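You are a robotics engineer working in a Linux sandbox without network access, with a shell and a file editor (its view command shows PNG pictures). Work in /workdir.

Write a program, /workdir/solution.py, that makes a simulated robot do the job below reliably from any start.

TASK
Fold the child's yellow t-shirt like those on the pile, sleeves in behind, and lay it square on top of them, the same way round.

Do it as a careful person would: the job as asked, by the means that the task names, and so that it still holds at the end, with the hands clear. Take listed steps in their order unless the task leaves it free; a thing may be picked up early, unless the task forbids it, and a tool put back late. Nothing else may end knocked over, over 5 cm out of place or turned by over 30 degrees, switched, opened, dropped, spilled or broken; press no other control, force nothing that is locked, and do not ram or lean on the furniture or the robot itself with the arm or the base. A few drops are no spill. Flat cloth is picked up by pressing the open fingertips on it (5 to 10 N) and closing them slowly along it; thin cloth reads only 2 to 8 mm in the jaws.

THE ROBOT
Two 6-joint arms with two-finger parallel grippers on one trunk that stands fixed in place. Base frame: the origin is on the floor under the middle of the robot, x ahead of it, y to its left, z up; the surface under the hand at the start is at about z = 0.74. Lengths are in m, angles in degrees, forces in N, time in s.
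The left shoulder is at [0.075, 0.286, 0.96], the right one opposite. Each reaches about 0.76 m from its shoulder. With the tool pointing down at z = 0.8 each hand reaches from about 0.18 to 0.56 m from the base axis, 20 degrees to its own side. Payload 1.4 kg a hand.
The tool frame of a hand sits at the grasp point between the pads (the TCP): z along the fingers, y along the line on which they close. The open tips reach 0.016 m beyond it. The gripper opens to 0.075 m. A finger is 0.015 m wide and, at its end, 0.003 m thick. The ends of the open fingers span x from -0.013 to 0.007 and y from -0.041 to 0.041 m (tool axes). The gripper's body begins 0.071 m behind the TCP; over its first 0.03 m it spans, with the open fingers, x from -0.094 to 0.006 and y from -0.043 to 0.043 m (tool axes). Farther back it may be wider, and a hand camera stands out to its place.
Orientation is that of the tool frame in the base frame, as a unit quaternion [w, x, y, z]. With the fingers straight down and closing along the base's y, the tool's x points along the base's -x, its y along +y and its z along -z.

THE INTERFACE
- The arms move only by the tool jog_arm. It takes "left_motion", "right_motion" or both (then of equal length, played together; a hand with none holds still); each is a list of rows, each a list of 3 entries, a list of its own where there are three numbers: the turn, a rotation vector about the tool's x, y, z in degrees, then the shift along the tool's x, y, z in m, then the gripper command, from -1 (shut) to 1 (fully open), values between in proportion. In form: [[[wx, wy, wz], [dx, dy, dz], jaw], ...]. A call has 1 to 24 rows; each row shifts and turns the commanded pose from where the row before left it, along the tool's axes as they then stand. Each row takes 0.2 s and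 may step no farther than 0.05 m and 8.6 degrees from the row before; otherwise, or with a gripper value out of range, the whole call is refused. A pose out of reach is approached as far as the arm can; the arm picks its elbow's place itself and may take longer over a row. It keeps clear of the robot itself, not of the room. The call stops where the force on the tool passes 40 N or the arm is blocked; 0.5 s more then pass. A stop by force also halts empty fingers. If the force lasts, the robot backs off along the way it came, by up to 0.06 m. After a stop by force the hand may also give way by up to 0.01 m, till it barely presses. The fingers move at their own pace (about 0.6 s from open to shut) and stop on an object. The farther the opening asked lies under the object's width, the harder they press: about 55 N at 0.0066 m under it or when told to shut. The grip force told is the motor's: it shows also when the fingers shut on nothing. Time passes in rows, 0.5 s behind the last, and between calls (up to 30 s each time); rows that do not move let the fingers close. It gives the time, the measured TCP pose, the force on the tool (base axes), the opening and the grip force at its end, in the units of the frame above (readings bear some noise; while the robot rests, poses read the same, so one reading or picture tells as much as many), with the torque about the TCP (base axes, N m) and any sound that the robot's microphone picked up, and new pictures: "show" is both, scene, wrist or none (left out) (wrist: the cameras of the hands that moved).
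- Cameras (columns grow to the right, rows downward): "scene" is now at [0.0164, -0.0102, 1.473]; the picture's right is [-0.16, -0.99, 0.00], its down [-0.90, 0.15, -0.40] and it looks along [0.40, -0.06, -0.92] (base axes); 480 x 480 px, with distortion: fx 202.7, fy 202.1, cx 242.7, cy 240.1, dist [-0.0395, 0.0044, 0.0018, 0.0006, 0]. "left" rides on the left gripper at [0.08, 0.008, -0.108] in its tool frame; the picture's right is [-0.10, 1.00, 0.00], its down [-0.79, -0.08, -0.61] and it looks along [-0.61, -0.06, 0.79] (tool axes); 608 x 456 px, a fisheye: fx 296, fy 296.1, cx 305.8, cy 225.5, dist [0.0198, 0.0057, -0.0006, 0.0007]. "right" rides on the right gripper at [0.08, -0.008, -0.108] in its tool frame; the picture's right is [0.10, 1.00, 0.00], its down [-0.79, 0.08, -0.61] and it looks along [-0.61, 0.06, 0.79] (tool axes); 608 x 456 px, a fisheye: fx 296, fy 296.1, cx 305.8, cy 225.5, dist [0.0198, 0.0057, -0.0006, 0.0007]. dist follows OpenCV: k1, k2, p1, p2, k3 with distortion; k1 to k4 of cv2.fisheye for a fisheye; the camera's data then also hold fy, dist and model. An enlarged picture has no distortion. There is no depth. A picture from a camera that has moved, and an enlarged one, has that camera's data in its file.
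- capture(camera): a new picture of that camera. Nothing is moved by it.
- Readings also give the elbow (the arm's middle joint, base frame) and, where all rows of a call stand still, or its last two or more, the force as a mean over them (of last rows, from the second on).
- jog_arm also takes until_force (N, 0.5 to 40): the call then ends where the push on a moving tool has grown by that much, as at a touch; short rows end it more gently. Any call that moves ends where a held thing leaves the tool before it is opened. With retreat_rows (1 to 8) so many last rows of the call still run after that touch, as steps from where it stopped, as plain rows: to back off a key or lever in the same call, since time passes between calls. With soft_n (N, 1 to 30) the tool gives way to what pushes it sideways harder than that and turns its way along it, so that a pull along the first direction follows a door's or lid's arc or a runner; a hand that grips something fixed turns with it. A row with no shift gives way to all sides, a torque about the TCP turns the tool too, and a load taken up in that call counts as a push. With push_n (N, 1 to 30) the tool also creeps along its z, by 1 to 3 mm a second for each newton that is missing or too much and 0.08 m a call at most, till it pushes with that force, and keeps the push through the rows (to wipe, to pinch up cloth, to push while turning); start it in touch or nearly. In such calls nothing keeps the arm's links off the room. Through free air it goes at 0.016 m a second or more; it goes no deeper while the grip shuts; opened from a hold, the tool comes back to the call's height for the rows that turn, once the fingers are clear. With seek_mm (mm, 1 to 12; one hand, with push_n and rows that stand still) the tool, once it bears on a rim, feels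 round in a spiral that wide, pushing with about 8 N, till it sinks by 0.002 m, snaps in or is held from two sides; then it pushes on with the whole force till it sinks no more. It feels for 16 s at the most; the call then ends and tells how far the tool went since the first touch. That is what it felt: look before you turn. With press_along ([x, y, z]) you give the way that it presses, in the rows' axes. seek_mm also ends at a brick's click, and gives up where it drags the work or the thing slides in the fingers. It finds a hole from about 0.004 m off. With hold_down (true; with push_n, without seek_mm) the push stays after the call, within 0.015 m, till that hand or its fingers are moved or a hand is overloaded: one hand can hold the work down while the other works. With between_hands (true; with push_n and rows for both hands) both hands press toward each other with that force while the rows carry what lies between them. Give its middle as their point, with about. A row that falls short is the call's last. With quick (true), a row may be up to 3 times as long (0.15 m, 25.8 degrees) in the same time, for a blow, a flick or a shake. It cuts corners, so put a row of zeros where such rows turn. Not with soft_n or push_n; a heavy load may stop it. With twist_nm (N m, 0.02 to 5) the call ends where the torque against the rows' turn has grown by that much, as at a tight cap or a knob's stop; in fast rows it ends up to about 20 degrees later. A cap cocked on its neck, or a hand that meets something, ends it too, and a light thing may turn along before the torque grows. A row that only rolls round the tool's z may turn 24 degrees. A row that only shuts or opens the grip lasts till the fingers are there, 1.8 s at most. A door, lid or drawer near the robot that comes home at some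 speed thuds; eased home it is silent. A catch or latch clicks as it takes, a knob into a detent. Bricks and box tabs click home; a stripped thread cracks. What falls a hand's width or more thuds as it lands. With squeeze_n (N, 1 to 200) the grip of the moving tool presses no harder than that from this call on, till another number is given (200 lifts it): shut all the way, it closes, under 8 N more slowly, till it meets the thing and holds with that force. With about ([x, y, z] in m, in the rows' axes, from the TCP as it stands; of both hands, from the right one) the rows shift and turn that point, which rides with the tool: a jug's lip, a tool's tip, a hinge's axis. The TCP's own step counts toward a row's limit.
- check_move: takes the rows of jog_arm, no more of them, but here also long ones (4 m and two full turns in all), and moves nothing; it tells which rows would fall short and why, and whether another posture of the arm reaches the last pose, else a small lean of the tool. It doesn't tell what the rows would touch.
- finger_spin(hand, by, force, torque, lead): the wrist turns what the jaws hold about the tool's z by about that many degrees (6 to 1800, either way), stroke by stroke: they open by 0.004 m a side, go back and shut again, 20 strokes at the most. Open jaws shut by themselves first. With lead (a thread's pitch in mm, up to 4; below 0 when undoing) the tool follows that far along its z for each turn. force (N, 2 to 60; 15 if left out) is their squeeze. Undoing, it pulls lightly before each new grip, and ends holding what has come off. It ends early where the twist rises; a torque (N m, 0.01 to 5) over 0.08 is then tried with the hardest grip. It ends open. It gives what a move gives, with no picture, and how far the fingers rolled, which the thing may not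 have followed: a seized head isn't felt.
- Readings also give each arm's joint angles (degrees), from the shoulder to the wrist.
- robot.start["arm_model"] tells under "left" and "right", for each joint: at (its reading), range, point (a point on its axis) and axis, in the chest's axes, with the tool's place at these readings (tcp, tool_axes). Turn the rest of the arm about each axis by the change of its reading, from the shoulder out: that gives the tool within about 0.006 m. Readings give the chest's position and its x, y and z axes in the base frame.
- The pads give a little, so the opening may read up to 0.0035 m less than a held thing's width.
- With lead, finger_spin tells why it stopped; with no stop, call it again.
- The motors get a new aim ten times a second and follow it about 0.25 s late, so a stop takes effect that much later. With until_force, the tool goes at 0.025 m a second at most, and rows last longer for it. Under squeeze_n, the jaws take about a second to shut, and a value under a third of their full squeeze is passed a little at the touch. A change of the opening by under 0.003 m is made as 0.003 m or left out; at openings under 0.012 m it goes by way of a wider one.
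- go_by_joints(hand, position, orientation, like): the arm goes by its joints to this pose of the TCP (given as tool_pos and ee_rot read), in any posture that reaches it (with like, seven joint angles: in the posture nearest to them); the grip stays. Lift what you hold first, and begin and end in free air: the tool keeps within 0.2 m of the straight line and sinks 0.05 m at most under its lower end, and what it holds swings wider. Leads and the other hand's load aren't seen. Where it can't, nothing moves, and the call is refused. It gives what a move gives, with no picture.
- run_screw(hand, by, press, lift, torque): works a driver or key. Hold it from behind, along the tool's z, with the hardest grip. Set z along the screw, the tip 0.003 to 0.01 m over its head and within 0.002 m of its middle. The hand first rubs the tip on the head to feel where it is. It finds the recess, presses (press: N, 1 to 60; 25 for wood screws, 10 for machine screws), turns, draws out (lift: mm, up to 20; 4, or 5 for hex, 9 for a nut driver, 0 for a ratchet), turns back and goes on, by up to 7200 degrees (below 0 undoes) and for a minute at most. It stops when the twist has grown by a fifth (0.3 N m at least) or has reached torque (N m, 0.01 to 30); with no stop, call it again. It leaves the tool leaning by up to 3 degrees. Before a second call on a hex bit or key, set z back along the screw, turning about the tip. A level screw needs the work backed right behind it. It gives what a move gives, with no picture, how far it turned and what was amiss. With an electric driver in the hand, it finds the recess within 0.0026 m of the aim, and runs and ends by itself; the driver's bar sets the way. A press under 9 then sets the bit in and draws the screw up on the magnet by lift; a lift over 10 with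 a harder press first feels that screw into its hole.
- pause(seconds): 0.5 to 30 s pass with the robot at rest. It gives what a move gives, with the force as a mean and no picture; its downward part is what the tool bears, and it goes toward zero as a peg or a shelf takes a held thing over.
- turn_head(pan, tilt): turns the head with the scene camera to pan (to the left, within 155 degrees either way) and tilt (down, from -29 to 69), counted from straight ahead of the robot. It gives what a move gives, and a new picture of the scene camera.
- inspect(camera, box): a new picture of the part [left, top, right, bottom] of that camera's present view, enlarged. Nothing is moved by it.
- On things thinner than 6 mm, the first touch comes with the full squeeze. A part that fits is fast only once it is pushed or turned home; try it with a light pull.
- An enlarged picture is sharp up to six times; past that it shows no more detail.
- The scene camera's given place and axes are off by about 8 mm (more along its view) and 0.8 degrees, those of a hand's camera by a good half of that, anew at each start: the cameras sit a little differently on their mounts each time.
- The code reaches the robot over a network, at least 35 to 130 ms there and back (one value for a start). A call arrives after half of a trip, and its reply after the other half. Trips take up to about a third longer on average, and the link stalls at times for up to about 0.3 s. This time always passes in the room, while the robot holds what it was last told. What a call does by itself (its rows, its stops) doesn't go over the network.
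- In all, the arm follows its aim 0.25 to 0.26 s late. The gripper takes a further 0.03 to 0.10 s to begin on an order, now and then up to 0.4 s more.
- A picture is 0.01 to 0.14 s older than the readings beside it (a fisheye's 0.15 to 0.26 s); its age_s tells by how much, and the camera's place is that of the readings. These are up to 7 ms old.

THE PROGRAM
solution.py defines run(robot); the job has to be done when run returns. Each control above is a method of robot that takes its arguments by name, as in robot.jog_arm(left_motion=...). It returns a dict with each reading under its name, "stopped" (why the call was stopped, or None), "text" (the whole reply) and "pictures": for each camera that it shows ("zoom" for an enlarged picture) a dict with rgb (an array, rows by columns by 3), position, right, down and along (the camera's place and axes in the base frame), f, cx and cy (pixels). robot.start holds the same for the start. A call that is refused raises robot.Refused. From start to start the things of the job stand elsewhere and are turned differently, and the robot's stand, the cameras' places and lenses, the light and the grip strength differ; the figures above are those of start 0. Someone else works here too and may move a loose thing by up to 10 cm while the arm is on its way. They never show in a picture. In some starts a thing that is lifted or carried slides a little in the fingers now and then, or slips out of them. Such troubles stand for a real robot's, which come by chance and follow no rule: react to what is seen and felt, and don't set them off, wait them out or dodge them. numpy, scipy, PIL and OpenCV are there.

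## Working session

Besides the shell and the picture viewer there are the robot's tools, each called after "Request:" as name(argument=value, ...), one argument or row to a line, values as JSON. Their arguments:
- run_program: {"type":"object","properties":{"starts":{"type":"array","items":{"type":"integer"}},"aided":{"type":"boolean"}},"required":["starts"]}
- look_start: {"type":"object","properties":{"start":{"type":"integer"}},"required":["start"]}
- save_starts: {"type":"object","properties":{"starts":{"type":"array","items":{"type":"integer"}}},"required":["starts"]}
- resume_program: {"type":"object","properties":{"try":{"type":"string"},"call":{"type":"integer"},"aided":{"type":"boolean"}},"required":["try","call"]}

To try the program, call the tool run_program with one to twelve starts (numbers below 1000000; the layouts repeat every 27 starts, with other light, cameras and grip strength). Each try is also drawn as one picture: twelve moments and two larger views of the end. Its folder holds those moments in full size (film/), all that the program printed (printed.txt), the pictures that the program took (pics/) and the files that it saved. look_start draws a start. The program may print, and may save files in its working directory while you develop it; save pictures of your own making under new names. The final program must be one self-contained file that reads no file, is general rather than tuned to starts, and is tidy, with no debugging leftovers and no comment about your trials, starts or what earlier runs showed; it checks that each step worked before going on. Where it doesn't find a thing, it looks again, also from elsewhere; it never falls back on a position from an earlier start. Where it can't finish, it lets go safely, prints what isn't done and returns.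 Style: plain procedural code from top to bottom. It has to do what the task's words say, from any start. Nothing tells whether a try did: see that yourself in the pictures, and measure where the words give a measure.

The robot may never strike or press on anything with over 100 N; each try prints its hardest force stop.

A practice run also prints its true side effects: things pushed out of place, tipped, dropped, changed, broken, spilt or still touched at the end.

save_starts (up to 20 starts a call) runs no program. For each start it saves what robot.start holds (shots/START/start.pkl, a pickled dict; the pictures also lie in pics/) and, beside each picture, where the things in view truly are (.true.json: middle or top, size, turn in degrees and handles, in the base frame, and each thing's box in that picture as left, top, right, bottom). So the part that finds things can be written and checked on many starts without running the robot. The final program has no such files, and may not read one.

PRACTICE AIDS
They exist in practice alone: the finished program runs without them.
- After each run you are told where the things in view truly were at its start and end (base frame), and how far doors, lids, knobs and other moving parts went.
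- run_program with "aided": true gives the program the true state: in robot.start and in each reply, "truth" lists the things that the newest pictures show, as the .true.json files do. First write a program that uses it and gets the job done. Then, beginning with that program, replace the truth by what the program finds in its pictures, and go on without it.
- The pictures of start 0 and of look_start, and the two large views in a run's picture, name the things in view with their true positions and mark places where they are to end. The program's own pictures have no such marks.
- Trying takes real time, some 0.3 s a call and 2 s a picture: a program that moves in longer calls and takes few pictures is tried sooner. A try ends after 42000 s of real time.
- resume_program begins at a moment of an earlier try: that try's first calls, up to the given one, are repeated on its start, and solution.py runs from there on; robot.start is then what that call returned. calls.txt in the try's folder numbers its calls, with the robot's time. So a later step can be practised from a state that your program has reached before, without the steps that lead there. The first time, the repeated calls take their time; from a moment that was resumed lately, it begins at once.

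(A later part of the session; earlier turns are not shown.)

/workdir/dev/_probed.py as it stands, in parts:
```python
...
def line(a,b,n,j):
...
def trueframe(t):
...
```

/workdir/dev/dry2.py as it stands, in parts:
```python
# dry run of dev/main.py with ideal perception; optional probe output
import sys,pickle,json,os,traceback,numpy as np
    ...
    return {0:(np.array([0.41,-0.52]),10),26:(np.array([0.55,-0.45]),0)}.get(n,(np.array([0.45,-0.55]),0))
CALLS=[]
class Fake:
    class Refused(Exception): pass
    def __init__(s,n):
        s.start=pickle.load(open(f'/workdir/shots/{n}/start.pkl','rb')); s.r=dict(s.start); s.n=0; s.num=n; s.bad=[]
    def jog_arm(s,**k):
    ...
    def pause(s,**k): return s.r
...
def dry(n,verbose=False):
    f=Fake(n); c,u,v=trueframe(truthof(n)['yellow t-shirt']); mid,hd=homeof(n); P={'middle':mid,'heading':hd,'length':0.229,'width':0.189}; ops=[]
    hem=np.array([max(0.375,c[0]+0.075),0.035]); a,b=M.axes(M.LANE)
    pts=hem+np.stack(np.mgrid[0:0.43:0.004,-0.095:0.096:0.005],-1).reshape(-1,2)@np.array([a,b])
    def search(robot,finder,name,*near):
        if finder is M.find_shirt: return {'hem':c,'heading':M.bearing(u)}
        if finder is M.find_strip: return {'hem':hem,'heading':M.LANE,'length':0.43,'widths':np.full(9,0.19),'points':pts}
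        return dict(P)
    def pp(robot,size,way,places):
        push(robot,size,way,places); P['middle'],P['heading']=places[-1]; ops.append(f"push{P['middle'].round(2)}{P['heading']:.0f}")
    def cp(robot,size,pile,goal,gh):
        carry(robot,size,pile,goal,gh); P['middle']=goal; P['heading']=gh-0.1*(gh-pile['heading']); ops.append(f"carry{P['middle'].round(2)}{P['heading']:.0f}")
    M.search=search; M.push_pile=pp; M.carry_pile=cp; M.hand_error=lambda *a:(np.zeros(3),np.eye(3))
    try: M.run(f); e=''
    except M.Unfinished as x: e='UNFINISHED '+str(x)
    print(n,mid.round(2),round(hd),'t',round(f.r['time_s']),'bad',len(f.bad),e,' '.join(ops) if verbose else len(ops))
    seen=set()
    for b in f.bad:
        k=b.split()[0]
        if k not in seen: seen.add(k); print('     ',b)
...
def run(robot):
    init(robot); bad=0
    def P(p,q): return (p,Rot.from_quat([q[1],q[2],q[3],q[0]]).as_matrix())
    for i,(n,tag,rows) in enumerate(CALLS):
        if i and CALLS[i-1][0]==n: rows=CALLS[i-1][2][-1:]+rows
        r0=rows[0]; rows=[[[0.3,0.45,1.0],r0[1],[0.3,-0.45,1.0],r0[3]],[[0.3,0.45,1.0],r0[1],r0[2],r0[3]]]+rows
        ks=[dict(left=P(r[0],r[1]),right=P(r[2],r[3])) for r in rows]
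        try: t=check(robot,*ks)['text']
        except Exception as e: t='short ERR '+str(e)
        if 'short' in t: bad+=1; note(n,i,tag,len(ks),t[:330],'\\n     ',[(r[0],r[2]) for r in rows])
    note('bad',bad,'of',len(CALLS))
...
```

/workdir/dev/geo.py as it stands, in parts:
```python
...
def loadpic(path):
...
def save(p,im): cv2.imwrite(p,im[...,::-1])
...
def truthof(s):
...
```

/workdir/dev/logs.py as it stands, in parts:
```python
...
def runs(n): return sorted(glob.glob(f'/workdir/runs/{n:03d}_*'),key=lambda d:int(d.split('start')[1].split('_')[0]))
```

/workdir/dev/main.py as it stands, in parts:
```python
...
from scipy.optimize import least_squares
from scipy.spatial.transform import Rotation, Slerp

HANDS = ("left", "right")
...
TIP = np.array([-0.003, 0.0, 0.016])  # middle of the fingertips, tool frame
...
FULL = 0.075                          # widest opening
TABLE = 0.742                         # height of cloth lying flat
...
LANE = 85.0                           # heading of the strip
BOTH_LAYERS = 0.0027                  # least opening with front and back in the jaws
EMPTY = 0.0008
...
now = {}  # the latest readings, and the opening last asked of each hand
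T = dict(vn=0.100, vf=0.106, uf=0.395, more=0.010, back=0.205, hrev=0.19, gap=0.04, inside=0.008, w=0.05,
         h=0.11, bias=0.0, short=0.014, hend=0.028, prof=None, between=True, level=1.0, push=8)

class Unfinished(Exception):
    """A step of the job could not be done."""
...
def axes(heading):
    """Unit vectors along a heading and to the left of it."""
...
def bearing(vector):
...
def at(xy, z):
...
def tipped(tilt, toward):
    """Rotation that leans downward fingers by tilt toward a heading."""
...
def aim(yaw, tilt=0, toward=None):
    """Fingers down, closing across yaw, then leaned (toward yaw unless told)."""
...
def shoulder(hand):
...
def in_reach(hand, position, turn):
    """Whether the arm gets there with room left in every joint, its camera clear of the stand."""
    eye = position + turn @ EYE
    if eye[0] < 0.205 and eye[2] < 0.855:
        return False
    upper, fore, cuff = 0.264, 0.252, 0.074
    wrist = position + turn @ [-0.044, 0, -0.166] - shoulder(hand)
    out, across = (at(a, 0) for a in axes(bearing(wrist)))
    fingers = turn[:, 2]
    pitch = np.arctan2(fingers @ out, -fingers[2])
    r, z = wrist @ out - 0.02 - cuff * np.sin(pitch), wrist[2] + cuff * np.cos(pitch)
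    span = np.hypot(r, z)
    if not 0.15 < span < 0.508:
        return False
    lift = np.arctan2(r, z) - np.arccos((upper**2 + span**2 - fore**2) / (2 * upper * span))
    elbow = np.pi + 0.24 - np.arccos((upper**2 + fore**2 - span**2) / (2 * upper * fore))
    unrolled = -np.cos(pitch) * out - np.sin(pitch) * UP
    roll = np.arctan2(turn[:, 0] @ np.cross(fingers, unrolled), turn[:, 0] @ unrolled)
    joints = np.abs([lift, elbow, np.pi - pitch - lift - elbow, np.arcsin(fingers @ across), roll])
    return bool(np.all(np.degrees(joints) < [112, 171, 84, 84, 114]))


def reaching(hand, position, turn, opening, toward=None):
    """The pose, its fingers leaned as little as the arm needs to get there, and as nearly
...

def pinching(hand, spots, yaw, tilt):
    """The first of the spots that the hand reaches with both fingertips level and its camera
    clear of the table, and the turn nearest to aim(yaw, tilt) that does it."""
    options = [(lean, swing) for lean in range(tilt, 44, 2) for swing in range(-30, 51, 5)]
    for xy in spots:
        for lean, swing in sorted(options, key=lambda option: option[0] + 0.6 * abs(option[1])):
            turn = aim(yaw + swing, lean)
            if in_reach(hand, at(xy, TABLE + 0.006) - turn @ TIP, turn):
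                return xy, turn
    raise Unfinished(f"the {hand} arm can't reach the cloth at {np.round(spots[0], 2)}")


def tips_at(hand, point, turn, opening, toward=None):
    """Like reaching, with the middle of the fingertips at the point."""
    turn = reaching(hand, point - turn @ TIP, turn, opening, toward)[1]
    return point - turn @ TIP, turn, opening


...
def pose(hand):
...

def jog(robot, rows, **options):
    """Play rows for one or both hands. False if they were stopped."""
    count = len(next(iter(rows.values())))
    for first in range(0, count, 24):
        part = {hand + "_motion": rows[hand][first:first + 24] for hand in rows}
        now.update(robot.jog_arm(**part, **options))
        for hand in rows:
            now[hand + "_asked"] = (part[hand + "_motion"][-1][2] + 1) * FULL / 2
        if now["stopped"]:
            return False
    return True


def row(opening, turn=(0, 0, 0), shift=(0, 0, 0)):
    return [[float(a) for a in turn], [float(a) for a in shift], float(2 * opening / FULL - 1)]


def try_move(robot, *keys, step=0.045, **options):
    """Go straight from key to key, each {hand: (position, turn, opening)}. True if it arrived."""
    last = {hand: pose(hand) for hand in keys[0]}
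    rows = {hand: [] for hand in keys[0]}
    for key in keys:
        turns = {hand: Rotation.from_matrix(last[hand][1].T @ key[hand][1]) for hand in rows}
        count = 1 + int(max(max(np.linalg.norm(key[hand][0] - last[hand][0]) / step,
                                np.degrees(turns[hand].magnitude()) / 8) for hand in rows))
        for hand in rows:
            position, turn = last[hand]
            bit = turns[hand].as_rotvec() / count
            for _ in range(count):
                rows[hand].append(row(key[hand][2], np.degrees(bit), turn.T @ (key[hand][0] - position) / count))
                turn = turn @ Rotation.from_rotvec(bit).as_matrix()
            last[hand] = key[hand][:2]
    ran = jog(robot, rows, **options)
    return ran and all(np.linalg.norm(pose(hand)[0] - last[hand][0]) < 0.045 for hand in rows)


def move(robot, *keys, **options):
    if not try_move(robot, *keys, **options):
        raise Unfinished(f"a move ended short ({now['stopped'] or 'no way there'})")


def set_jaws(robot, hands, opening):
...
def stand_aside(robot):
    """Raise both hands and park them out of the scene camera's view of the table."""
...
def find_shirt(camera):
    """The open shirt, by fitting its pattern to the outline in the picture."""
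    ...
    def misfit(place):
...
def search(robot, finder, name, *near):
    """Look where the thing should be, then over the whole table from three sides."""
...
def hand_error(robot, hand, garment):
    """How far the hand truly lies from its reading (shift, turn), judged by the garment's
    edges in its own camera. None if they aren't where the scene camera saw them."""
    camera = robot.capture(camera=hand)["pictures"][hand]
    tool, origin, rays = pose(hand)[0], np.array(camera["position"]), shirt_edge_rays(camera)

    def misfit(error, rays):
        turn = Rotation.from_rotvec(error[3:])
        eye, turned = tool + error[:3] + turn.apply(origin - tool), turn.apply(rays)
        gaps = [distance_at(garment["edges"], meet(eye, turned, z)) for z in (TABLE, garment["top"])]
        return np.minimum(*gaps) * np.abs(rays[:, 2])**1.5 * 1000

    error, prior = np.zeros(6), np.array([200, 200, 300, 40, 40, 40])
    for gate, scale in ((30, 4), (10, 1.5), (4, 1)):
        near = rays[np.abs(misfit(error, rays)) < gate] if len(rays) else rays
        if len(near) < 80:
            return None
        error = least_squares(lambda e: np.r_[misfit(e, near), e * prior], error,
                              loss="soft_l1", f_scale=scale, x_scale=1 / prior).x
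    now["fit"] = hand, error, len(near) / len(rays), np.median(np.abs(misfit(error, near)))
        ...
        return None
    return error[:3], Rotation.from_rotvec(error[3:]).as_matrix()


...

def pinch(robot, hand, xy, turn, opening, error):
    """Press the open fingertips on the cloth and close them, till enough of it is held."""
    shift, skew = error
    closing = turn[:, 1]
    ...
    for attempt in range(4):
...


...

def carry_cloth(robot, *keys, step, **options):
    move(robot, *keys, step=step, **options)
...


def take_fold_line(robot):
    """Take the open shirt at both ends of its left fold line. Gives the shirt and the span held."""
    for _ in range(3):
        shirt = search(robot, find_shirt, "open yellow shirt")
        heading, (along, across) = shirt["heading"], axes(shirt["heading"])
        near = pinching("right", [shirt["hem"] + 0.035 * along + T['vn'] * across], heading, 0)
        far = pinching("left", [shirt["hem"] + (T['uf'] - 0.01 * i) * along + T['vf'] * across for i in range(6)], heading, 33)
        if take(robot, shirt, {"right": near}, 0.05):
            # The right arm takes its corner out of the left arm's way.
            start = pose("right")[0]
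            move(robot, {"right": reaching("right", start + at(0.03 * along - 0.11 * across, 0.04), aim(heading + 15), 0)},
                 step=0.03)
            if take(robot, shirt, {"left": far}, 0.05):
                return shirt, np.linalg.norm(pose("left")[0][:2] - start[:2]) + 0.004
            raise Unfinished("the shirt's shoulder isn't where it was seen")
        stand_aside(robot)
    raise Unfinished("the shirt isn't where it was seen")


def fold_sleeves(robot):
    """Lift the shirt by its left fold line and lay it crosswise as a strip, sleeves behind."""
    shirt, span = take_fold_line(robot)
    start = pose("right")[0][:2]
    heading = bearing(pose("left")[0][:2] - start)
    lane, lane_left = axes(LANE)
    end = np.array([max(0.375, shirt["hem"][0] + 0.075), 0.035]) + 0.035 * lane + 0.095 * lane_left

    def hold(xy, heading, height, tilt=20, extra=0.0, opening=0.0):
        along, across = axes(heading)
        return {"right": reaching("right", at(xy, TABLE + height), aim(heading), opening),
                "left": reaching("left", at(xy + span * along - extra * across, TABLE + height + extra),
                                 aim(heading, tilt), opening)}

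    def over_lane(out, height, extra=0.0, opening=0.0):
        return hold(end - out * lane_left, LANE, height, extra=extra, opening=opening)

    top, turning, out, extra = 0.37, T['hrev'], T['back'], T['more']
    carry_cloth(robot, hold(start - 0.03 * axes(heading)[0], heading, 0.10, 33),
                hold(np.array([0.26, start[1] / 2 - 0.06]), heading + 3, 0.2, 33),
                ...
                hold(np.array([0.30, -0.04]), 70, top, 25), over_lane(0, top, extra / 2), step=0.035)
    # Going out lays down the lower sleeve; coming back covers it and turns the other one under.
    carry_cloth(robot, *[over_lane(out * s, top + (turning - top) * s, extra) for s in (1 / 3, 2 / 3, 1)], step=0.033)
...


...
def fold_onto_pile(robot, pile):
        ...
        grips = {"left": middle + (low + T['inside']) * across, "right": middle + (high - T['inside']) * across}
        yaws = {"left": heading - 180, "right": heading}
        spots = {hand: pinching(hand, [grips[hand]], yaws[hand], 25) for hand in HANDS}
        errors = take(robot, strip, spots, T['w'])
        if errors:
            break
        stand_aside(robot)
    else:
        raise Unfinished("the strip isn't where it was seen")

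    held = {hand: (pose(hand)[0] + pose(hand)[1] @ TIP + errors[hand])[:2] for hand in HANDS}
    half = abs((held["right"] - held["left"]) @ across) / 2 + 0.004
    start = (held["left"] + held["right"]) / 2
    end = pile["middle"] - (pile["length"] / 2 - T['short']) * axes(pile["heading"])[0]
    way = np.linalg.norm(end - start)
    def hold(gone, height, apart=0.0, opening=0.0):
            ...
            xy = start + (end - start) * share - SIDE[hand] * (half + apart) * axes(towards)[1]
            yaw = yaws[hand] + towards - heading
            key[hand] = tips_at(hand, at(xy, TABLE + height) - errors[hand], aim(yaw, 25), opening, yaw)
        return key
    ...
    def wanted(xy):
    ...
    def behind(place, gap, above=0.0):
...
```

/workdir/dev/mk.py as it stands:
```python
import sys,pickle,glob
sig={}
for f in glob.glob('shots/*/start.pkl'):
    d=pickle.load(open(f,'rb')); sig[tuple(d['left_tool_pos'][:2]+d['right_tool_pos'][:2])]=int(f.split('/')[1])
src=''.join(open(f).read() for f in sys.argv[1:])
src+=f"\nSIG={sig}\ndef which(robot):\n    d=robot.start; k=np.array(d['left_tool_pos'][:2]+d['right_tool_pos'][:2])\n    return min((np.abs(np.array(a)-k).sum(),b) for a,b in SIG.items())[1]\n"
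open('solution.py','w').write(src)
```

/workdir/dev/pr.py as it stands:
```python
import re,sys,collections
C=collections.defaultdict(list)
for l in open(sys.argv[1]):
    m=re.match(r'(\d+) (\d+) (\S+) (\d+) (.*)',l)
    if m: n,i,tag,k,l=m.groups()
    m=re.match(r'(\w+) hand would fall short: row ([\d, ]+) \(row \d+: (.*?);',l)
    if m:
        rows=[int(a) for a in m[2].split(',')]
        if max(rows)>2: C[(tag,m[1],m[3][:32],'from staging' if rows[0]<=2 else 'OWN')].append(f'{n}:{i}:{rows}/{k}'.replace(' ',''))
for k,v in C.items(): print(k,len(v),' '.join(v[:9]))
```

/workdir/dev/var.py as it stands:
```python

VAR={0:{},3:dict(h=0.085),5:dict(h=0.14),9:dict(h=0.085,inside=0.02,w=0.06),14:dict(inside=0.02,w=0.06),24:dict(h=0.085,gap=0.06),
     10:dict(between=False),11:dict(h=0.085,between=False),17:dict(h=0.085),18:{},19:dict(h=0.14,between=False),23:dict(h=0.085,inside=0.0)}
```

```bash
cd /workdir; python3 - <<'EOF'
s=open('dev/main.py').read()
def sub(a,b,new):
    global s
    i=s.index(a); j=s.index(b,i); s=s[:i]+new+s[j:]
def rep(a,b):
    global s
    assert a in s,a; s=s.replace(a,b)
rep("if eye[0] < 0.205 and eye[2] < 0.855:","if eye[0] < 0.203 and eye[2] < 0.876:")
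rep("if not 0.15 < span < 0.508:","if not 0.15 < span < 0.503:")
sub("def pinching(","def tips_at(",'''def pinching(hand, spots, yaw, tilt):
    """The first of the spots that the hand reaches with both fingertips level, as (xy, yaw, tilt),
    its fingers as nearly as asked. Leaned farther, the camera would touch the table."""
    options = [(swing, lean) for swing in range(-30, 71, 5) for lean in range(-15, 44, 2)]
    options.sort(key=lambda option: 0.7 * abs(option[0]) + abs(option[1] - tilt))
    for xy in spots:
        for swing, lean in options:
            turn = aim(yaw + swing, lean)
            if in_reach(hand, at(xy, TABLE) - turn @ TIP, turn):
                return xy, yaw + swing, lean
    raise Unfinished(f"the {hand} arm can't reach the cloth at {np.round(spots[0], 2)}")


''')
sub("def jog(","def row(",'''def jog(robot, rows, **options):
    """Play rows for one or both hands. False if they were stopped or fell short."""
    count = len(next(iter(rows.values())))
    for first in range(0, count, 24):
        part = {hand + "_motion": rows[hand][first:first + 24] for hand in rows}
        now.update(robot.jog_arm(**part, **options))
        for hand in rows:
            now[hand + "_asked"] = (part[hand + "_motion"][-1][2] + 1) * FULL / 2
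        if now["stopped"] or "out of reach" in now["text"]:
            return False
    return True


''')
sub("def try_move(","def move(",'''def rows_through(keys, step):
    """Rows that go straight from key to key, each {hand: (position, turn, opening)}."""
    last = {hand: pose(hand) for hand in keys[0]}
    rows = {hand: [] for hand in keys[0]}
    for key in keys:
        turns = {hand: Rotation.from_matrix(last[hand][1].T @ key[hand][1]) for hand in rows}
        count = 1 + int(max(max(np.linalg.norm(key[hand][0] - last[hand][0]) / step,
                                np.degrees(turns[hand].magnitude()) / 8) for hand in rows))
        for hand in rows:
            position, turn = last[hand]
            bit = turns[hand].as_rotvec() / count
            for _ in range(count):
                rows[hand].append(row(key[hand][2], np.degrees(bit), turn.T @ (key[hand][0] - position) / count))
                turn = turn @ Rotation.from_rotvec(bit).as_matrix()
            last[hand] = key[hand][:2]
    return rows


def try_move(robot, *keys, step=0.045, **options):
    """Go through the keys, and on to the next one where a row falls short. True if it arrived."""
    for _ in range(4):
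        ran = jog(robot, rows_through(keys, step), **options)
        if now["stopped"]:
            return False
        gaps = [max(np.linalg.norm(pose(hand)[0] - key[hand][0]) for hand in key) for key in keys]
        if ran or gaps[-1] < 0.02:
            return gaps[-1] < 0.05
        keys = keys[min(int(np.argmin(gaps)) + 1, len(keys) - 1):]
    return False


''')
rep("np.array([200, 200, 300, 40, 40, 40])","np.array([350, 350, 700, 110, 110, 110])")
sub("def pinch(robot","def carry_cloth(",'''def pinch(robot, hand, grip, opening, skew):
    """Press the open fingertips on the cloth and close them, till both its layers are held."""
    xy, yaw, tilt = grip
    closing = at(axes(yaw)[1], 0)
    roll = -T['level'] * np.degrees(np.arcsin((skew @ closing)[2]))
    for attempt in range(4):
        level = tipped(np.clip(roll, -8, 8), yaw + 90) @ aim(yaw, tilt)
        high, low = ({hand: (at(xy, TABLE + above) - level @ TIP, level, opening)} for above in (0.03, 0.009))
        if attempt:
            move(robot, high)
        move(robot, high, low, step=0.03)
        before, actual = pose(hand)
        rows = [row(w) for w in [opening] * 5 + list(np.linspace(opening, 0, 4))]
        if not jog(robot, {hand: rows}, push_n=T['push'] + min(attempt, 2), press_along=(-actual[2]).tolist()):
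            set_jaws(robot, [hand], 0)
        if (BOTH_LAYERS if attempt < 3 else EMPTY) <= now[hand + "_grip_width"] < 0.015:
            return
        # The hand is drawn toward the finger that bears harder: raise that one.
        roll += np.clip((pose(hand)[0] - before) @ closing * 400, -4, 4)
        set_jaws(robot, [hand], opening)
        opening = min(opening + 0.008, FULL)
    raise Unfinished(f"the {hand} hand gets no hold of the cloth")


def take(robot, garment, wanted, opening):
    """Take hold as wanted, {hand: (spots, yaw, tilt)}. Gives {hand: (true xy, yaw, the hand's
    shift from its reading)}, or None if the garment isn't where it was seen."""
    halfway, above = {}, {}
    for hand in wanted:
        xy, yaw, tilt = pinching(hand, *wanted[hand])
        outward = xy - shoulder(hand)[:2]
        halfway[hand] = reaching(hand, at(xy - 0.4 * outward + [0.1, 0], 0.95), aim(bearing(outward)), opening)
        above[hand] = tips_at(hand, at(xy, TABLE + 0.08), aim(yaw, tilt), opening)
    move(robot, halfway, above, step=0.049)
    now.update(robot.pause(seconds=0.5))
    errors = {hand: hand_error(robot, hand, garment) for hand in wanted}
    if None in errors.values():
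        return None
    held = {}
    for hand, (shift, skew) in errors.items():
        spots, yaw, tilt = wanted[hand]
        grip = pinching(hand, [xy - shift for xy in spots], yaw, tilt)
        pinch(robot, hand, grip, opening, skew)
        held[hand] = grip[0] + shift, grip[1], shift
    return held


''')
rep("return error[:3], Rotation.from_rotvec(error[3:]).as_matrix()","return error[:2], Rotation.from_rotvec(error[3:]).as_matrix()")
sub("def take_fold_line(","    def over_lane(",'''def take_fold_line(robot):
    """Take the open shirt at both ends of its left fold line. Gives the shirt and the holds."""
    for _ in range(3):
        shirt = search(robot, find_shirt, "open yellow shirt")
        heading, (along, across) = shirt["heading"], axes(shirt["heading"])
        near = [shirt["hem"] + (0.035 + 0.005 * i) * along + T['vn'] * across for i in range(4)]
        far = [shirt["hem"] + (T['uf'] - 0.01 * i) * along + T['vf'] * across for i in range(7)]
        held = take(robot, shirt, {"right": (near, heading, 0)}, 0.05)
        if held:
            # The right wrist leans out of the left arm's way.
            position = pose("right")[0] + at(0.015 * along - 0.015 * across, 0.04)
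            move(robot, {"right": reaching("right", position, aim(held["right"][1], 30, 90), 0)}, step=0.03)
            second = take(robot, shirt, {"left": (far, heading, 33)}, 0.05)
            if not second:
                raise Unfinished("the shirt's shoulder isn't where it was seen")
            return shirt, held | second
        stand_aside(robot)
    raise Unfinished("the shirt isn't where it was seen")


def fold_sleeves(robot):
    """Lift the shirt by its left fold line and lay it crosswise as a strip, sleeves behind."""
    shirt, held = take_fold_line(robot)
    span = np.linalg.norm(held["left"][0] - held["right"][0]) + 0.004
    swing = {hand: held[hand][1] - shirt["heading"] for hand in HANDS}
    lane, lane_left = axes(LANE)
    end = np.array([max(0.375, shirt["hem"][0] + 0.075), 0.035]) + 0.035 * lane + 0.095 * lane_left

    def hold(xy, heading, height, tilt=20, extra=0.0, opening=0.0):
        along, across = axes(heading)
        return {"right": reaching("right", at(xy, TABLE + height), aim(heading + swing["right"]), opening),
                "left": reaching("left", at(xy + span * along - extra * across, TABLE + height + extra),
                                 aim(heading + swing["left"], tilt), opening)}

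''')
sub("    carry_cloth(robot, hold(start - 0.03","    # Going out lays",'''    heading = shirt["heading"] + 17
    start = held["left"][0] - (span + 0.03) * axes(heading)[0]
    carry_cloth(robot, hold(start, heading, 0.10, 33), hold(np.array([0.25, start[1] / 2 - 0.04]), 25, 0.2, 33),
                hold(np.array([0.26, -0.08]), 35, 0.31, 33), hold(np.array([0.27, -0.09]), 50, 0.36, 30),
                hold(np.array([0.30, -0.04]), 70, top, 25), over_lane(0, top, extra / 2), step=0.035)
''')
sub('''        yaws = {"left": heading - 180''','''    end = pile["middle"] - (pile''','''        yaws = {"left": heading - 180, "right": heading}
        held = take(robot, strip, {hand: ([grips[hand]], yaws[hand], T['tilt']) for hand in HANDS}, T['w'])
        if held:
            break
        stand_aside(robot)
    else:
        raise Unfinished("the strip isn't where it was seen")

    tips = {hand: (pose(hand)[0] + pose(hand)[1] @ TIP)[:2] + held[hand][2] for hand in HANDS}
    half = abs((tips["right"] - tips["left"]) @ across) / 2 + 0.004
    start = (tips["left"] + tips["right"]) / 2
''')
rep('''            yaw = yaws[hand] + towards - heading
            key[hand] = tips_at(hand, at(xy, TABLE + height) - errors[hand], aim(yaw, 25), opening, yaw)''','''            yaw = held[hand][1] + towards - heading
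            key[hand] = tips_at(hand, at(xy - held[hand][2], TABLE + height), aim(yaw, T['tilt']), opening, yaw)''')
rep("level=1.0, push=8)","level=1.0, push=8, tilt=25)")
rep("from scipy.spatial.transform import Rotation, Slerp","from scipy.spatial.transform import Rotation")
open('dev/main.py','w').write(s)
s=open('dev/dry2.py').read()
rep("M.hand_error=lambda *a:(np.zeros(3),np.eye(3))","M.hand_error=lambda *a:(RNG.uniform(-1,1,2)*0.02*('-e' in sys.argv),np.eye(3))")
rep("CALLS=[]\n","CALLS=[]; RNG=np.random.default_rng(len(sys.argv))\n")
rep("s.r=dict(s.start); s.n=0","s.r=dict(s.start,text=''); s.n=0")
rep("[[[0.3,0.45,1.0],r0[1],[0.3,-0.45,1.0],r0[3]],[[0.3,0.45,1.0],r0[1],r0[2],r0[3]]]+rows","[[[0.3,0.45,1.0],[0,0,1,0],[0.3,-0.3,1.0],[0,0,1,0]],[[0.3,0.45,1.0],[0,0,1,0],r0[2],r0[3]]]+rows")
open('dev/dry2.py','w').write(s)
EOF
cat > /tmp/t.py <<'EOF'
import sys; sys.path.insert(0,'/workdir/dev')
from dry2 import *
for n in range(27):
    c,u,v=trueframe(truthof(n)['yellow t-shirt']); near=c+0.035*u+0.1*v; far=c+0.395*u+0.106*v; h=M.bearing(u)
    q,y,l=M.pinching('right',[near],h,0); Q,Y,L=M.pinching('left',[far-0.01*i*u for i in range(7)],h,33)
    print(f"{n}: {near.round(2)} {y-h:.0f} {l} | {np.linalg.norm(Q-far):.2f} {Y-h:.0f} {L}",end='    ' if n%3<2 else '\n')
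EOF
python3 /tmp/t.py; python3 dev/dry2.py -e | grep -v "bad 0  "| cut -c1-200;  python3 dev/dry2.py -p | grep -v "bad 0  "| cut -c1-200
```

```text
0: [0.2  0.04] 0 -9 | 0.00 0 33    1: [0.26 0.14] 0 -9 | 0.00 0 33    2: [0.31 0.09] 0 -1 | 0.00 0 41
3: [0.29 0.08] 0 -1 | 0.00 0 35    4: [0.23 0.09] 0 -9 | 0.00 0 33    5: [0.24 0.07] 0 -9 | 0.00 0 33
6: [0.26 0.09] 0 -9 | 0.00 0 33    7: [0.27 0.05] 0 -7 | 0.00 0 35    8: [0.25 0.13] 0 -9 | 0.00 0 33
9: [0.23 0.12] 0 -9 | 0.00 0 33    10: [0.36 0.19] 0 31 | 0.00 0 43    11: [ 0.25 -0.03] 0 -9 | 0.00 0 39
12: [0.23 0.06] 0 -9 | 0.00 0 33    13: [0.32 0.09] 0 -1 | 0.00 0 41    14: [0.25 0.18] -20 -9 | 0.00 0 33
15: [ 0.29 -0.03] 0 -1 | 0.02 -15 43    16: [ 0.3 -0. ] 0 -1 | 0.01 -15 43    17: [0.32 0.01] 0 -1 | 0.04 -5 43
18: [ 0.32 -0.  ] 0 -1 | 0.03 -20 43    19: [0.28 0.18] 45 11 | 0.00 0 33    20: [0.24 0.03] 0 -9 | 0.00 0 33
21: [0.22 0.07] 0 -9 | 0.00 0 33    22: [0.25 0.04] 0 -9 | 0.00 0 35    23: [0.29 0.2 ] 45 17 | 0.00 0 33
24: [0.21 0.07] 0 -9 | 0.00 0 33    25: [0.26 0.14] 0 -9 | 0.00 0 33    26: [0.22 0.02] 0 -9 | 0.00 0 33
```

```bash
cd /workdir; cat > /tmp/t2.py <<'EOF'
import sys,glob; sys.path.insert(0,'/workdir/dev')
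import main as M, numpy as np, cv2
from geo import *
from logs import runs
np.set_printoptions(precision=1,suppress=True,linewidth=170)
class R:
    def __init__(s,c): s.c=c
    def capture(s,camera): return {'pictures':{camera:s.c}}
ims=[]
for d in runs(22):
    g=M.find_shirt(loadpic(sorted(glob.glob(d+'/pics/*zoom.png'))[0])); out=d[-7:]
    c,u,v=trueframe(truthof(int(d.split('start')[1]))['yellow t-shirt']); out+=f" scene {(g['hem']-c)*1000}"
    for h in('right','left'):
        fs=[f for f in sorted(glob.glob(f'{d}/pics/*{h}.png')) if '000' not in f]
        if not fs: continue
        cam=loadpic(fs[0]); M.now[h+'_tool_pos']=np.array(cam['position'])+0.135*np.array(cam['along']); M.now[h+'_ee_rot']=[1,0,0,0]
        e=M.hand_error(R(cam),h,g); f=M.now['fit']; out+=f" | {h} {'ok ' if e else 'BAD'} {f[1][:3]*1000} {np.degrees(f[1][3:])} {f[2]:.2f} {f[3]:.1f}"
        if d[-2:] in('t0','19','t3','17'): ims.append(cv2.resize(cam['rgb'],(456,342)))
    print(out)
save('/tmp/a.png',np.vstack([np.hstack(ims[0::2]),np.hstack(ims[1::2])]))
EOF
python3 /tmp/t2.py
```

```text
_start0 scene [ -7.3 -11.6] | right ok  [4.3 8.1 1.6] [-0.3  0.3  6.3] 0.93 0.7 | left ok  [-6.5  6.1  1.2] [-3.6 -0.7 -4.2] 1.00 0.5
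_start3 scene [ 4.1 -0.9] | right ok  [ 2.1 -3.6 -7.1] [-1.2  0.4 -0.6] 0.97 0.4 | left BAD [44.7  3.8 -2. ] [ 0.7 20.7 -0. ] 0.98 0.3
_start5 scene [-5.2  0.7] | right ok  [ -0.2  14.9 -12.7] [-2.1 -1.4 -1.3] 0.95 0.5 | left BAD [12.2 21.3 -3.9] [ -7.9   4.9 -10.1] 0.96 0.6
_start9 scene [ 0.  -4.4] | right ok  [ 1.7 -4.1  3.4] [ 0.  -1.6 -2.1] 0.99 0.5 | left BAD [26.9 22.4 -3.2] [ -7.8   6.5 -13.7] 0.99 0.5
start10 scene [-5.  -3.7] | right ok  [-21.4 -14.   13.9] [2.7 0.9 3.7] 0.99 0.4
start11 scene [-5.5 -8. ] | right ok  [ -3.8 -14.5   8.1] [ 3.8  0.2 -0.7] 0.98 0.3 | left ok  [-4.  11.2 -8.3] [ 0.9  5.3 -5.5] 1.00 0.4
start14 scene [ -5.5 -10.7] | right ok  [ -3.1 -10.4   3.1] [-0.6 -0.9 -2.6] 0.98 0.4 | left BAD [20.7 12.5  5.3] [ -7.5   5.2 -12.3] 0.99 0.6
start17 scene [ 1.5 15.8] | right ok  [ 3.7 21.3 -3.4] [-0.7  0.  -1.9] 1.00 0.4 | left ok  [24.1 10.9 -5.3] [ 4.5  3.5 -8.1] 0.97 0.4
start18 scene [  2.7 -19.7] | right ok  [  2.9 -22.8   1.8] [-0.1  2.8  1.2] 0.99 0.4 | left ok  [ -4.2 -21.2  11. ] [ 8.4  1.1 -0.3] 1.00 0.5
start19 scene [ 8.3 -4.8] | right ok  [16.4 -7.4 -0.7] [-4.3  0.6  2.3] 0.93 0.6 | left ok  [  3.1 -16.7   7.9] [ 0.2 -0.4 -1.3] 1.00 0.4
start23 scene [-15.1  -4.6]
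start24 scene [ 10.  -13.7] | right ok  [ 10.7 -12.3  -0.9] [ 0.2 -0.2 -0.8] 0.98 0.7 | left BAD [ 58.9 -39.3   7.7] [-0.7 12.4  1.6] 1.00 0.5
```

View /tmp/a.png

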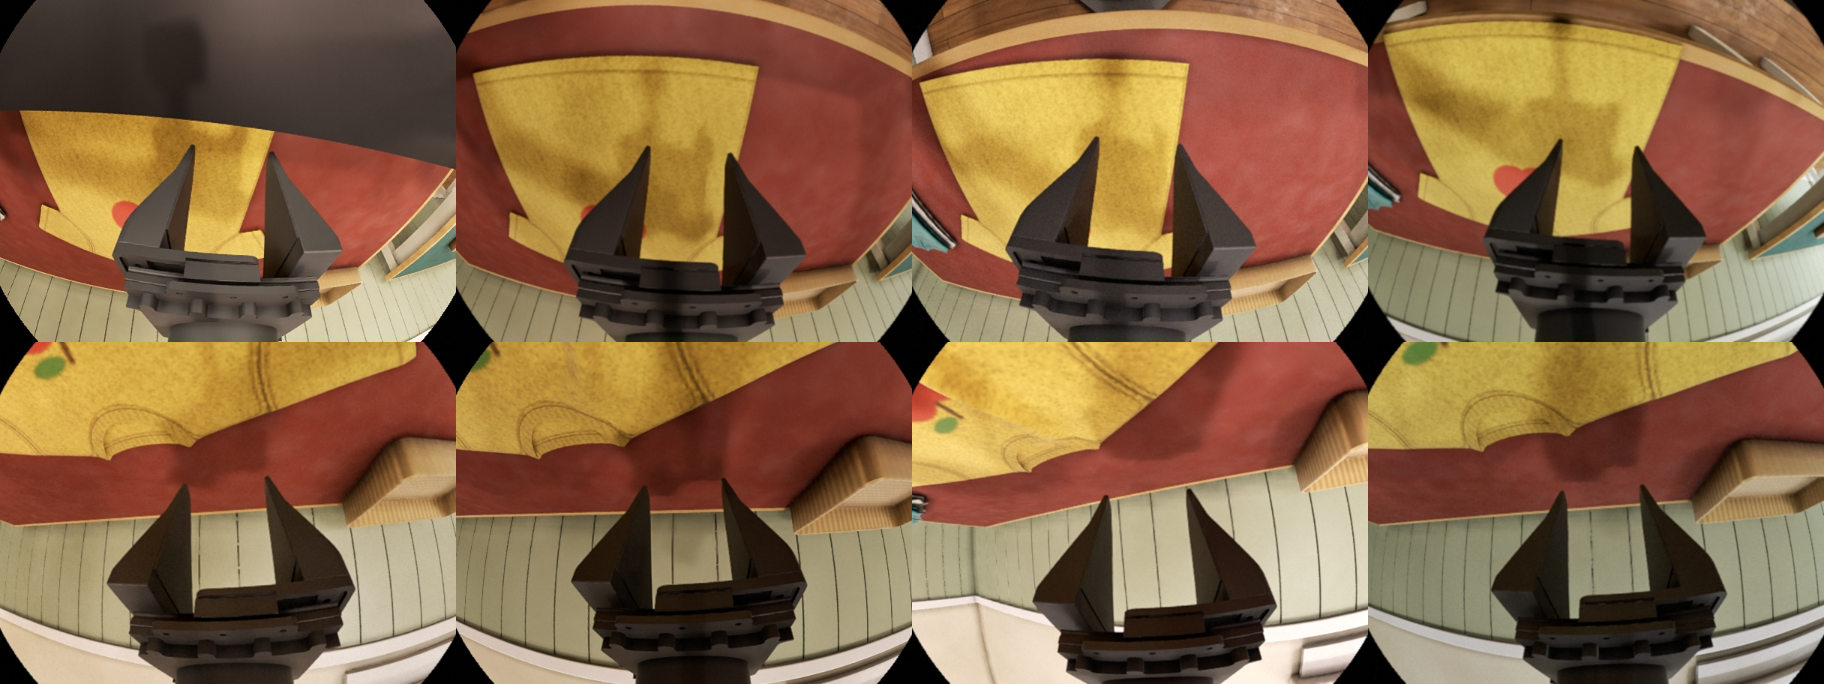

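Request:
run_program(
  starts=[0],
  aided=true,
)

```text
start 0: the program ran to its end; ended at 133 s after 1895 calls; force stops 0; side effects: none; picture: runs/024_start0/film.png
truly, at the start (base frame, m): yellow t-shirt middle [0.4, -0.06, 0.742], its own corners (two of the hem, then the upper outer ends) [[0.169, 0.107, 0.742], [0.168, -0.226, 0.742], [0.514, -0.313, 0.743], [0.515, 0.192, 0.743]], the middle of its top edge [0.603, -0.06, 0.742], 100% lying open
truly, at the end (base frame, m): yellow t-shirt middle [0.4, -0.06, 0.742], its own corners (two of the hem, then the upper outer ends) [[0.169, 0.107, 0.742], [0.168, -0.226, 0.742], [0.514, -0.313, 0.743], [0.515, 0.192, 0.743]], the middle of its top edge [0.603, -0.06, 0.742], 100% lying open
```

```bash
cd /workdir; python3 dev/pr.py runs/024_start0/log.txt | cut -c1-300; tail -1 runs/024_start0/log.txt; python3 - <<'EOF'
s=open('dev/main.py').read()
def rep(a,b):
    global s
    assert a in s,a; s=s.replace(a,b)
rep("error, prior = np.zeros(6), np.array([350, 350, 700, 110, 110, 110])","error, usual = np.zeros(6), np.array([0.012, 0.012, 0.006, 0.05, 0.05, 0.05])")
rep('''np.r_[misfit(e, near), e * prior], error,
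                              loss="soft_l1", f_scale=scale, x_scale=1 / prior).x''','''np.r_[misfit(e, near), np.tile(e / usual, len(near) // 12)], error,
                              loss="soft_l1", f_scale=scale, x_scale=usual).x''')
open('dev/main.py','w').write(s)
EOF
python3 /tmp/t2.py
```

```text
bad 0 of 1895
_start0 scene [ -7.3 -11.6] | right ok  [4.3 8.4 1.3] [-0.3  0.2  6.1] 0.93 0.7 | left ok  [-9.3  1.   2.4] [-1.7 -1.4 -2.8] 1.00 0.5
_start3 scene [ 4.1 -0.9] | right ok  [ 1.6 -5.8 -4.8] [-0.6  0.3 -0.5] 0.97 0.4 | left ok  [18.1  6.   0.2] [ 1.6  6.3 -2.8] 0.98 0.6
_start5 scene [-5.2  0.7] | right ok  [-2.3  8.3 -4.6] [-0.  -1.9 -1. ] 0.94 0.5 | left ok  [2.2 8.7 4.6] [-2.1  3.6 -6. ] 0.96 0.8
_start9 scene [ 0.  -4.4] | right ok  [ 2.2 -2.6  2. ] [-0.4 -1.5 -2.1] 0.99 0.5 | left ok  [15.4  9.   7.7] [ -1.    4.7 -10.1] 0.99 0.8
start10 scene [-5.  -3.7] | right ok  [-14.8   1.4   3. ] [-0.6  1.4  1.8] 0.97 0.4
start11 scene [-5.5 -8. ] | right ok  [-1.6 -6.4  1.7] [ 1.6  0.7 -1.2] 1.00 0.3 | left ok  [-9.8  3.8 -5.4] [ 3.9  4.3 -2.4] 1.00 0.4
start14 scene [ -5.5 -10.7] | right ok  [-2.3 -8.2  1.1] [-1.2 -0.7 -2.7] 0.98 0.4 | left ok  [11.9  1.5 10.4] [-2.3  2.7 -9.1] 0.99 0.7
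start17 scene [ 1.5 15.8] | right ok  [ 3.3 20.1 -1.8] [-0.3  0.  -1.9] 1.00 0.4 | left ok  [10.2 20.9 -5.8] [ 5.2 -1.4 -7.3] 1.00 0.5
start18 scene [  2.7 -19.7] | right ok  [  3.4 -20.5   0.1] [-0.7  3.   1.1] 0.99 0.4 | left ok  [ -3.6 -18.   11. ] [ 7.5  1.1 -1.2] 1.00 0.7
start19 scene [ 8.3 -4.8] | right ok  [13.8 -8.8  0.4] [-3.9  0.3  2.5] 0.93 0.6 | left ok  [  6.2 -15.2   4.1] [-0.5 -0.8 -2.2] 1.00 0.4
start23 scene [-15.1  -4.6]
start24 scene [ 10.  -13.7] | right ok  [  0.1 -13.7  -0.3] [ 0.5 -0.9 -0.3] 0.94 0.5 | left BAD [ 45.6 -37.5   4.4] [-1.4  3.6 -0.9] 1.00 0.7
```

```bash
cd /workdir; grep -n -A2 "^\[above\]\|^\[pinched\]\|^\[half\]\|^\[laid\]" runs/017_start0/log.txt | tail -16 | cut -c1-200; grep "^strip" runs/017_start0/log.txt; ls runs/017_start0/pics/*.png | tail -14
```

```text
16-   r p=[0.2909 0.0756 0.7652] err_mm=[ 7.5 -2.5 -4.8] rot=[-0.9 -1.1  1.9] F=[1.4, 2.4, 0.4] w=0.0035 g=55.6
--
47:[above] t=78.1 real=820 stop=None
48-   l p=[0.464  0.2419 0.7684] err_mm=[-0.8 -1.9 -0. ] rot=[-0.3 -0.1 -0. ] F=[0.3, -0.5, 1.0] w=0.0497 g=0.0
49-   r p=[0.2843 0.2363 0.7694] err_mm=[-0.5  0.2  1. ] rot=[-0.4  0.4  0.5] F=[-1.0, -0.1, 0.3] w=0.0497 g=0.1
50:[pinched] t=90.3 real=1185 stop=None
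51-   l p=[0.4653 0.2393 0.7572] err_mm=[  1.3  -2.6 -11.2] rot=[0.2 0.  1. ] F=[-2.1, 0.2, 8.4] w=0.0039 g=35.3
52-   r p=[0.3    0.2727 0.7523] err_mm=[ 15.7  36.4 -17.1] rot=[ 4.7 -3.9 -0.1] F=[1.2, -1.2, 11.1] w=0.0021 g=55.2
--
54:[half] t=93.7 real=1313 stop=None
55-   l p=[ 0.4023 -0.0389  0.8226] err_mm=[-1.4 -0.7 -4.4] rot=[-0.3 -0.2 -0.7] F=[-2.5, 2.5, 0.1] w=0.0039 g=34.9
56-   r p=[0.2297 0.0019 0.8287] err_mm=[ -4.7 -10.5   1.7] rot=[-4.5  1.9  1.4] F=[1.6, 0.5, -1.1] w=0.0021 g=55.6
--
61:[laid] t=96.6 real=1441 stop=None
62-   l p=[ 0.3455 -0.2804  0.8162] err_mm=[22.3 99.   6.2] rot=[-2.7  3.   4.9] F=[-0.6, -0.4, -0.2] w=0.0039 g=34.6
63-   r p=[ 0.1935 -0.1916  0.8254] err_mm=[18.5 91.6 15.4] rot=[ 1.9 -2.   3.3] F=[2.2, 0.5, 0.5] w=0.0018 g=55.2
strip [0.3774 0.2616] 86.42366790771484 0.41667846440930234 0.19675151807744315
runs/017_start0/pics/035_zoom.png
runs/017_start0/pics/046_zoom.png
runs/017_start0/pics/057_zoom.png
runs/017_start0/pics/058_zoom.png
runs/017_start0/pics/064_left.png
runs/017_start0/pics/064_right.png
runs/017_start0/pics/067_left.png
runs/017_start0/pics/067_right.png
runs/017_start0/pics/067_scene.png
runs/017_start0/pics/069_left.png
runs/017_start0/pics/069_right.png
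runs/017_start0/pics/069_scene.png
runs/017_start0/pics/074_zoom.png
runs/017_start0/pics/075_zoom.png
```

```bash
cd /workdir; python3 - <<'EOF'
s=open('dev/main.py').read()
def sub(a,b,new):
    global s
    i=s.index(a); j=s.index(b,i); s=s[:i]+new+s[j:]
def rep(a,b):
    global s
    assert a in s,a; s=s.replace(a,b)
sub("def pinch(robot","def take(",'''def pinch(robot, grips, opening, rolls):
    """Press the open fingertips on the cloth and close them, till both its layers are held.
    rolls are the sideways leans that bring each hand's fingertips truly level."""
    for attempt in range(4):
        high, low = {}, {}
        for hand, (xy, yaw, tilt) in grips.items():
            level = tipped(np.clip(rolls[hand], -7, 7), yaw + 90) @ aim(yaw, tilt)
            high[hand], low[hand] = ((at(xy, TABLE + above) - level @ TIP, level, opening) for above in (0.03, 0.009))
        if attempt:
            move(robot, high)
        move(robot, high, low, step=0.03)
        before = {hand: pose(hand) for hand in grips}
        down = -np.mean([turn[2] for _, turn in before.values()], axis=0)
        rows = [row(w) for w in [opening] * 5 + list(np.linspace(opening, 0, 4))]
        if not jog(robot, dict.fromkeys(grips, rows), push_n=T['push'] + min(attempt, 2), press_along=down.tolist()):
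            set_jaws(robot, grips, 0)
        least = BOTH_LAYERS if attempt < 3 else EMPTY
        grips = {hand: grips[hand] for hand in grips if not least <= now[hand + "_grip_width"] < 0.015}
        if not grips:
            return
        for hand in grips:  # a hand is drawn toward the finger that bears harder: raise that one
            rolls[hand] += np.clip((pose(hand)[0] - before[hand][0]) @ before[hand][1][:, 1] * 400, -4, 4)
        set_jaws(robot, grips, opening)
        opening = min(opening + 0.008, FULL)
    raise Unfinished("the fingers get no hold of the cloth")


''')
rep("def take(robot, garment, wanted, opening):","def take(robot, garment, wanted, opening, likely=None):")
rep('''shift from its reading)}, or None if the garment isn't where it was seen."""''','''shift from its reading)}, or None if the garment isn't where it was seen and no shift is likely."""''')
sub("    errors = {hand: hand_error(","def carry_cloth(",'''    grips, rolls, held = {}, {}, {}
    for hand, (spots, yaw, tilt) in wanted.items():
        shift, skew = hand_error(robot, hand, garment) or (likely, np.eye(3))
        if shift is None:
            return None
        xy, yaw, _ = grips[hand] = pinching(hand, [xy - shift for xy in spots], yaw, tilt)
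        rolls[hand] = -T['level'] * np.degrees(np.arcsin(skew[2, :2] @ axes(yaw)[1]))
        held[hand] = xy + shift, yaw, shift
    pinch(robot, grips, opening, rolls)
    return held


''')
sub('''            second = take(''','''        stand_aside(robot)
    raise Unfinished("the shirt isn't''','''            return shirt, held | take(robot, shirt, {"left": (far, heading, 33)}, 0.05, likely=held["right"][2])
''')
open('dev/main.py','w').write(s)
EOF
python3 dev/dry2.py -e 0 10 17 23 | cut -c1-200
python3 - <<'EOF'
import sys; sys.path.insert(0,'/workdir/dev')
import main as M, numpy as np
# sign check of the levelling: skew rolls the hand by +5 deg about x; the corrected closing axis should be level
from scipy.spatial.transform import Rotation as R
for yaw in (0,85,-95):
    skew=R.from_rotvec(np.radians(5)*M.at(M.axes(yaw)[0],0)).as_matrix()
    roll=-np.degrees(np.arcsin(skew[2,:2]@M.axes(yaw)[1])); lv=M.tipped(roll,yaw+90)@M.aim(yaw,25); print(round(roll,1),(skew@lv)[:,1].round(3), 'roll +3 lifts +y finger by',(M.tipped(3,yaw+90)@M.aim(yaw,25))[2,1].round(3))
EOF
python3 dev/mk.py dev/main.py dev/var.py dev/wrap.py
```

```text
0 [ 0.41 -0.52] 10 t 165 bad 0  6
10 [ 0.55 -0.33] -21 t 186 bad 0  8
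17 [ 0.53 -0.51] 8 t 179 bad 0  7
23 [ 0.37 -0.26] 10 t 131 bad 0  4
-5.0 [-0.  1. -0.] roll +3 lifts +y finger by 0.052
-5.0 [-0.996  0.087 -0.   ] roll +3 lifts +y finger by 0.052
-5.0 [ 0.996 -0.087 -0.   ] roll +3 lifts +y finger by 0.052
```

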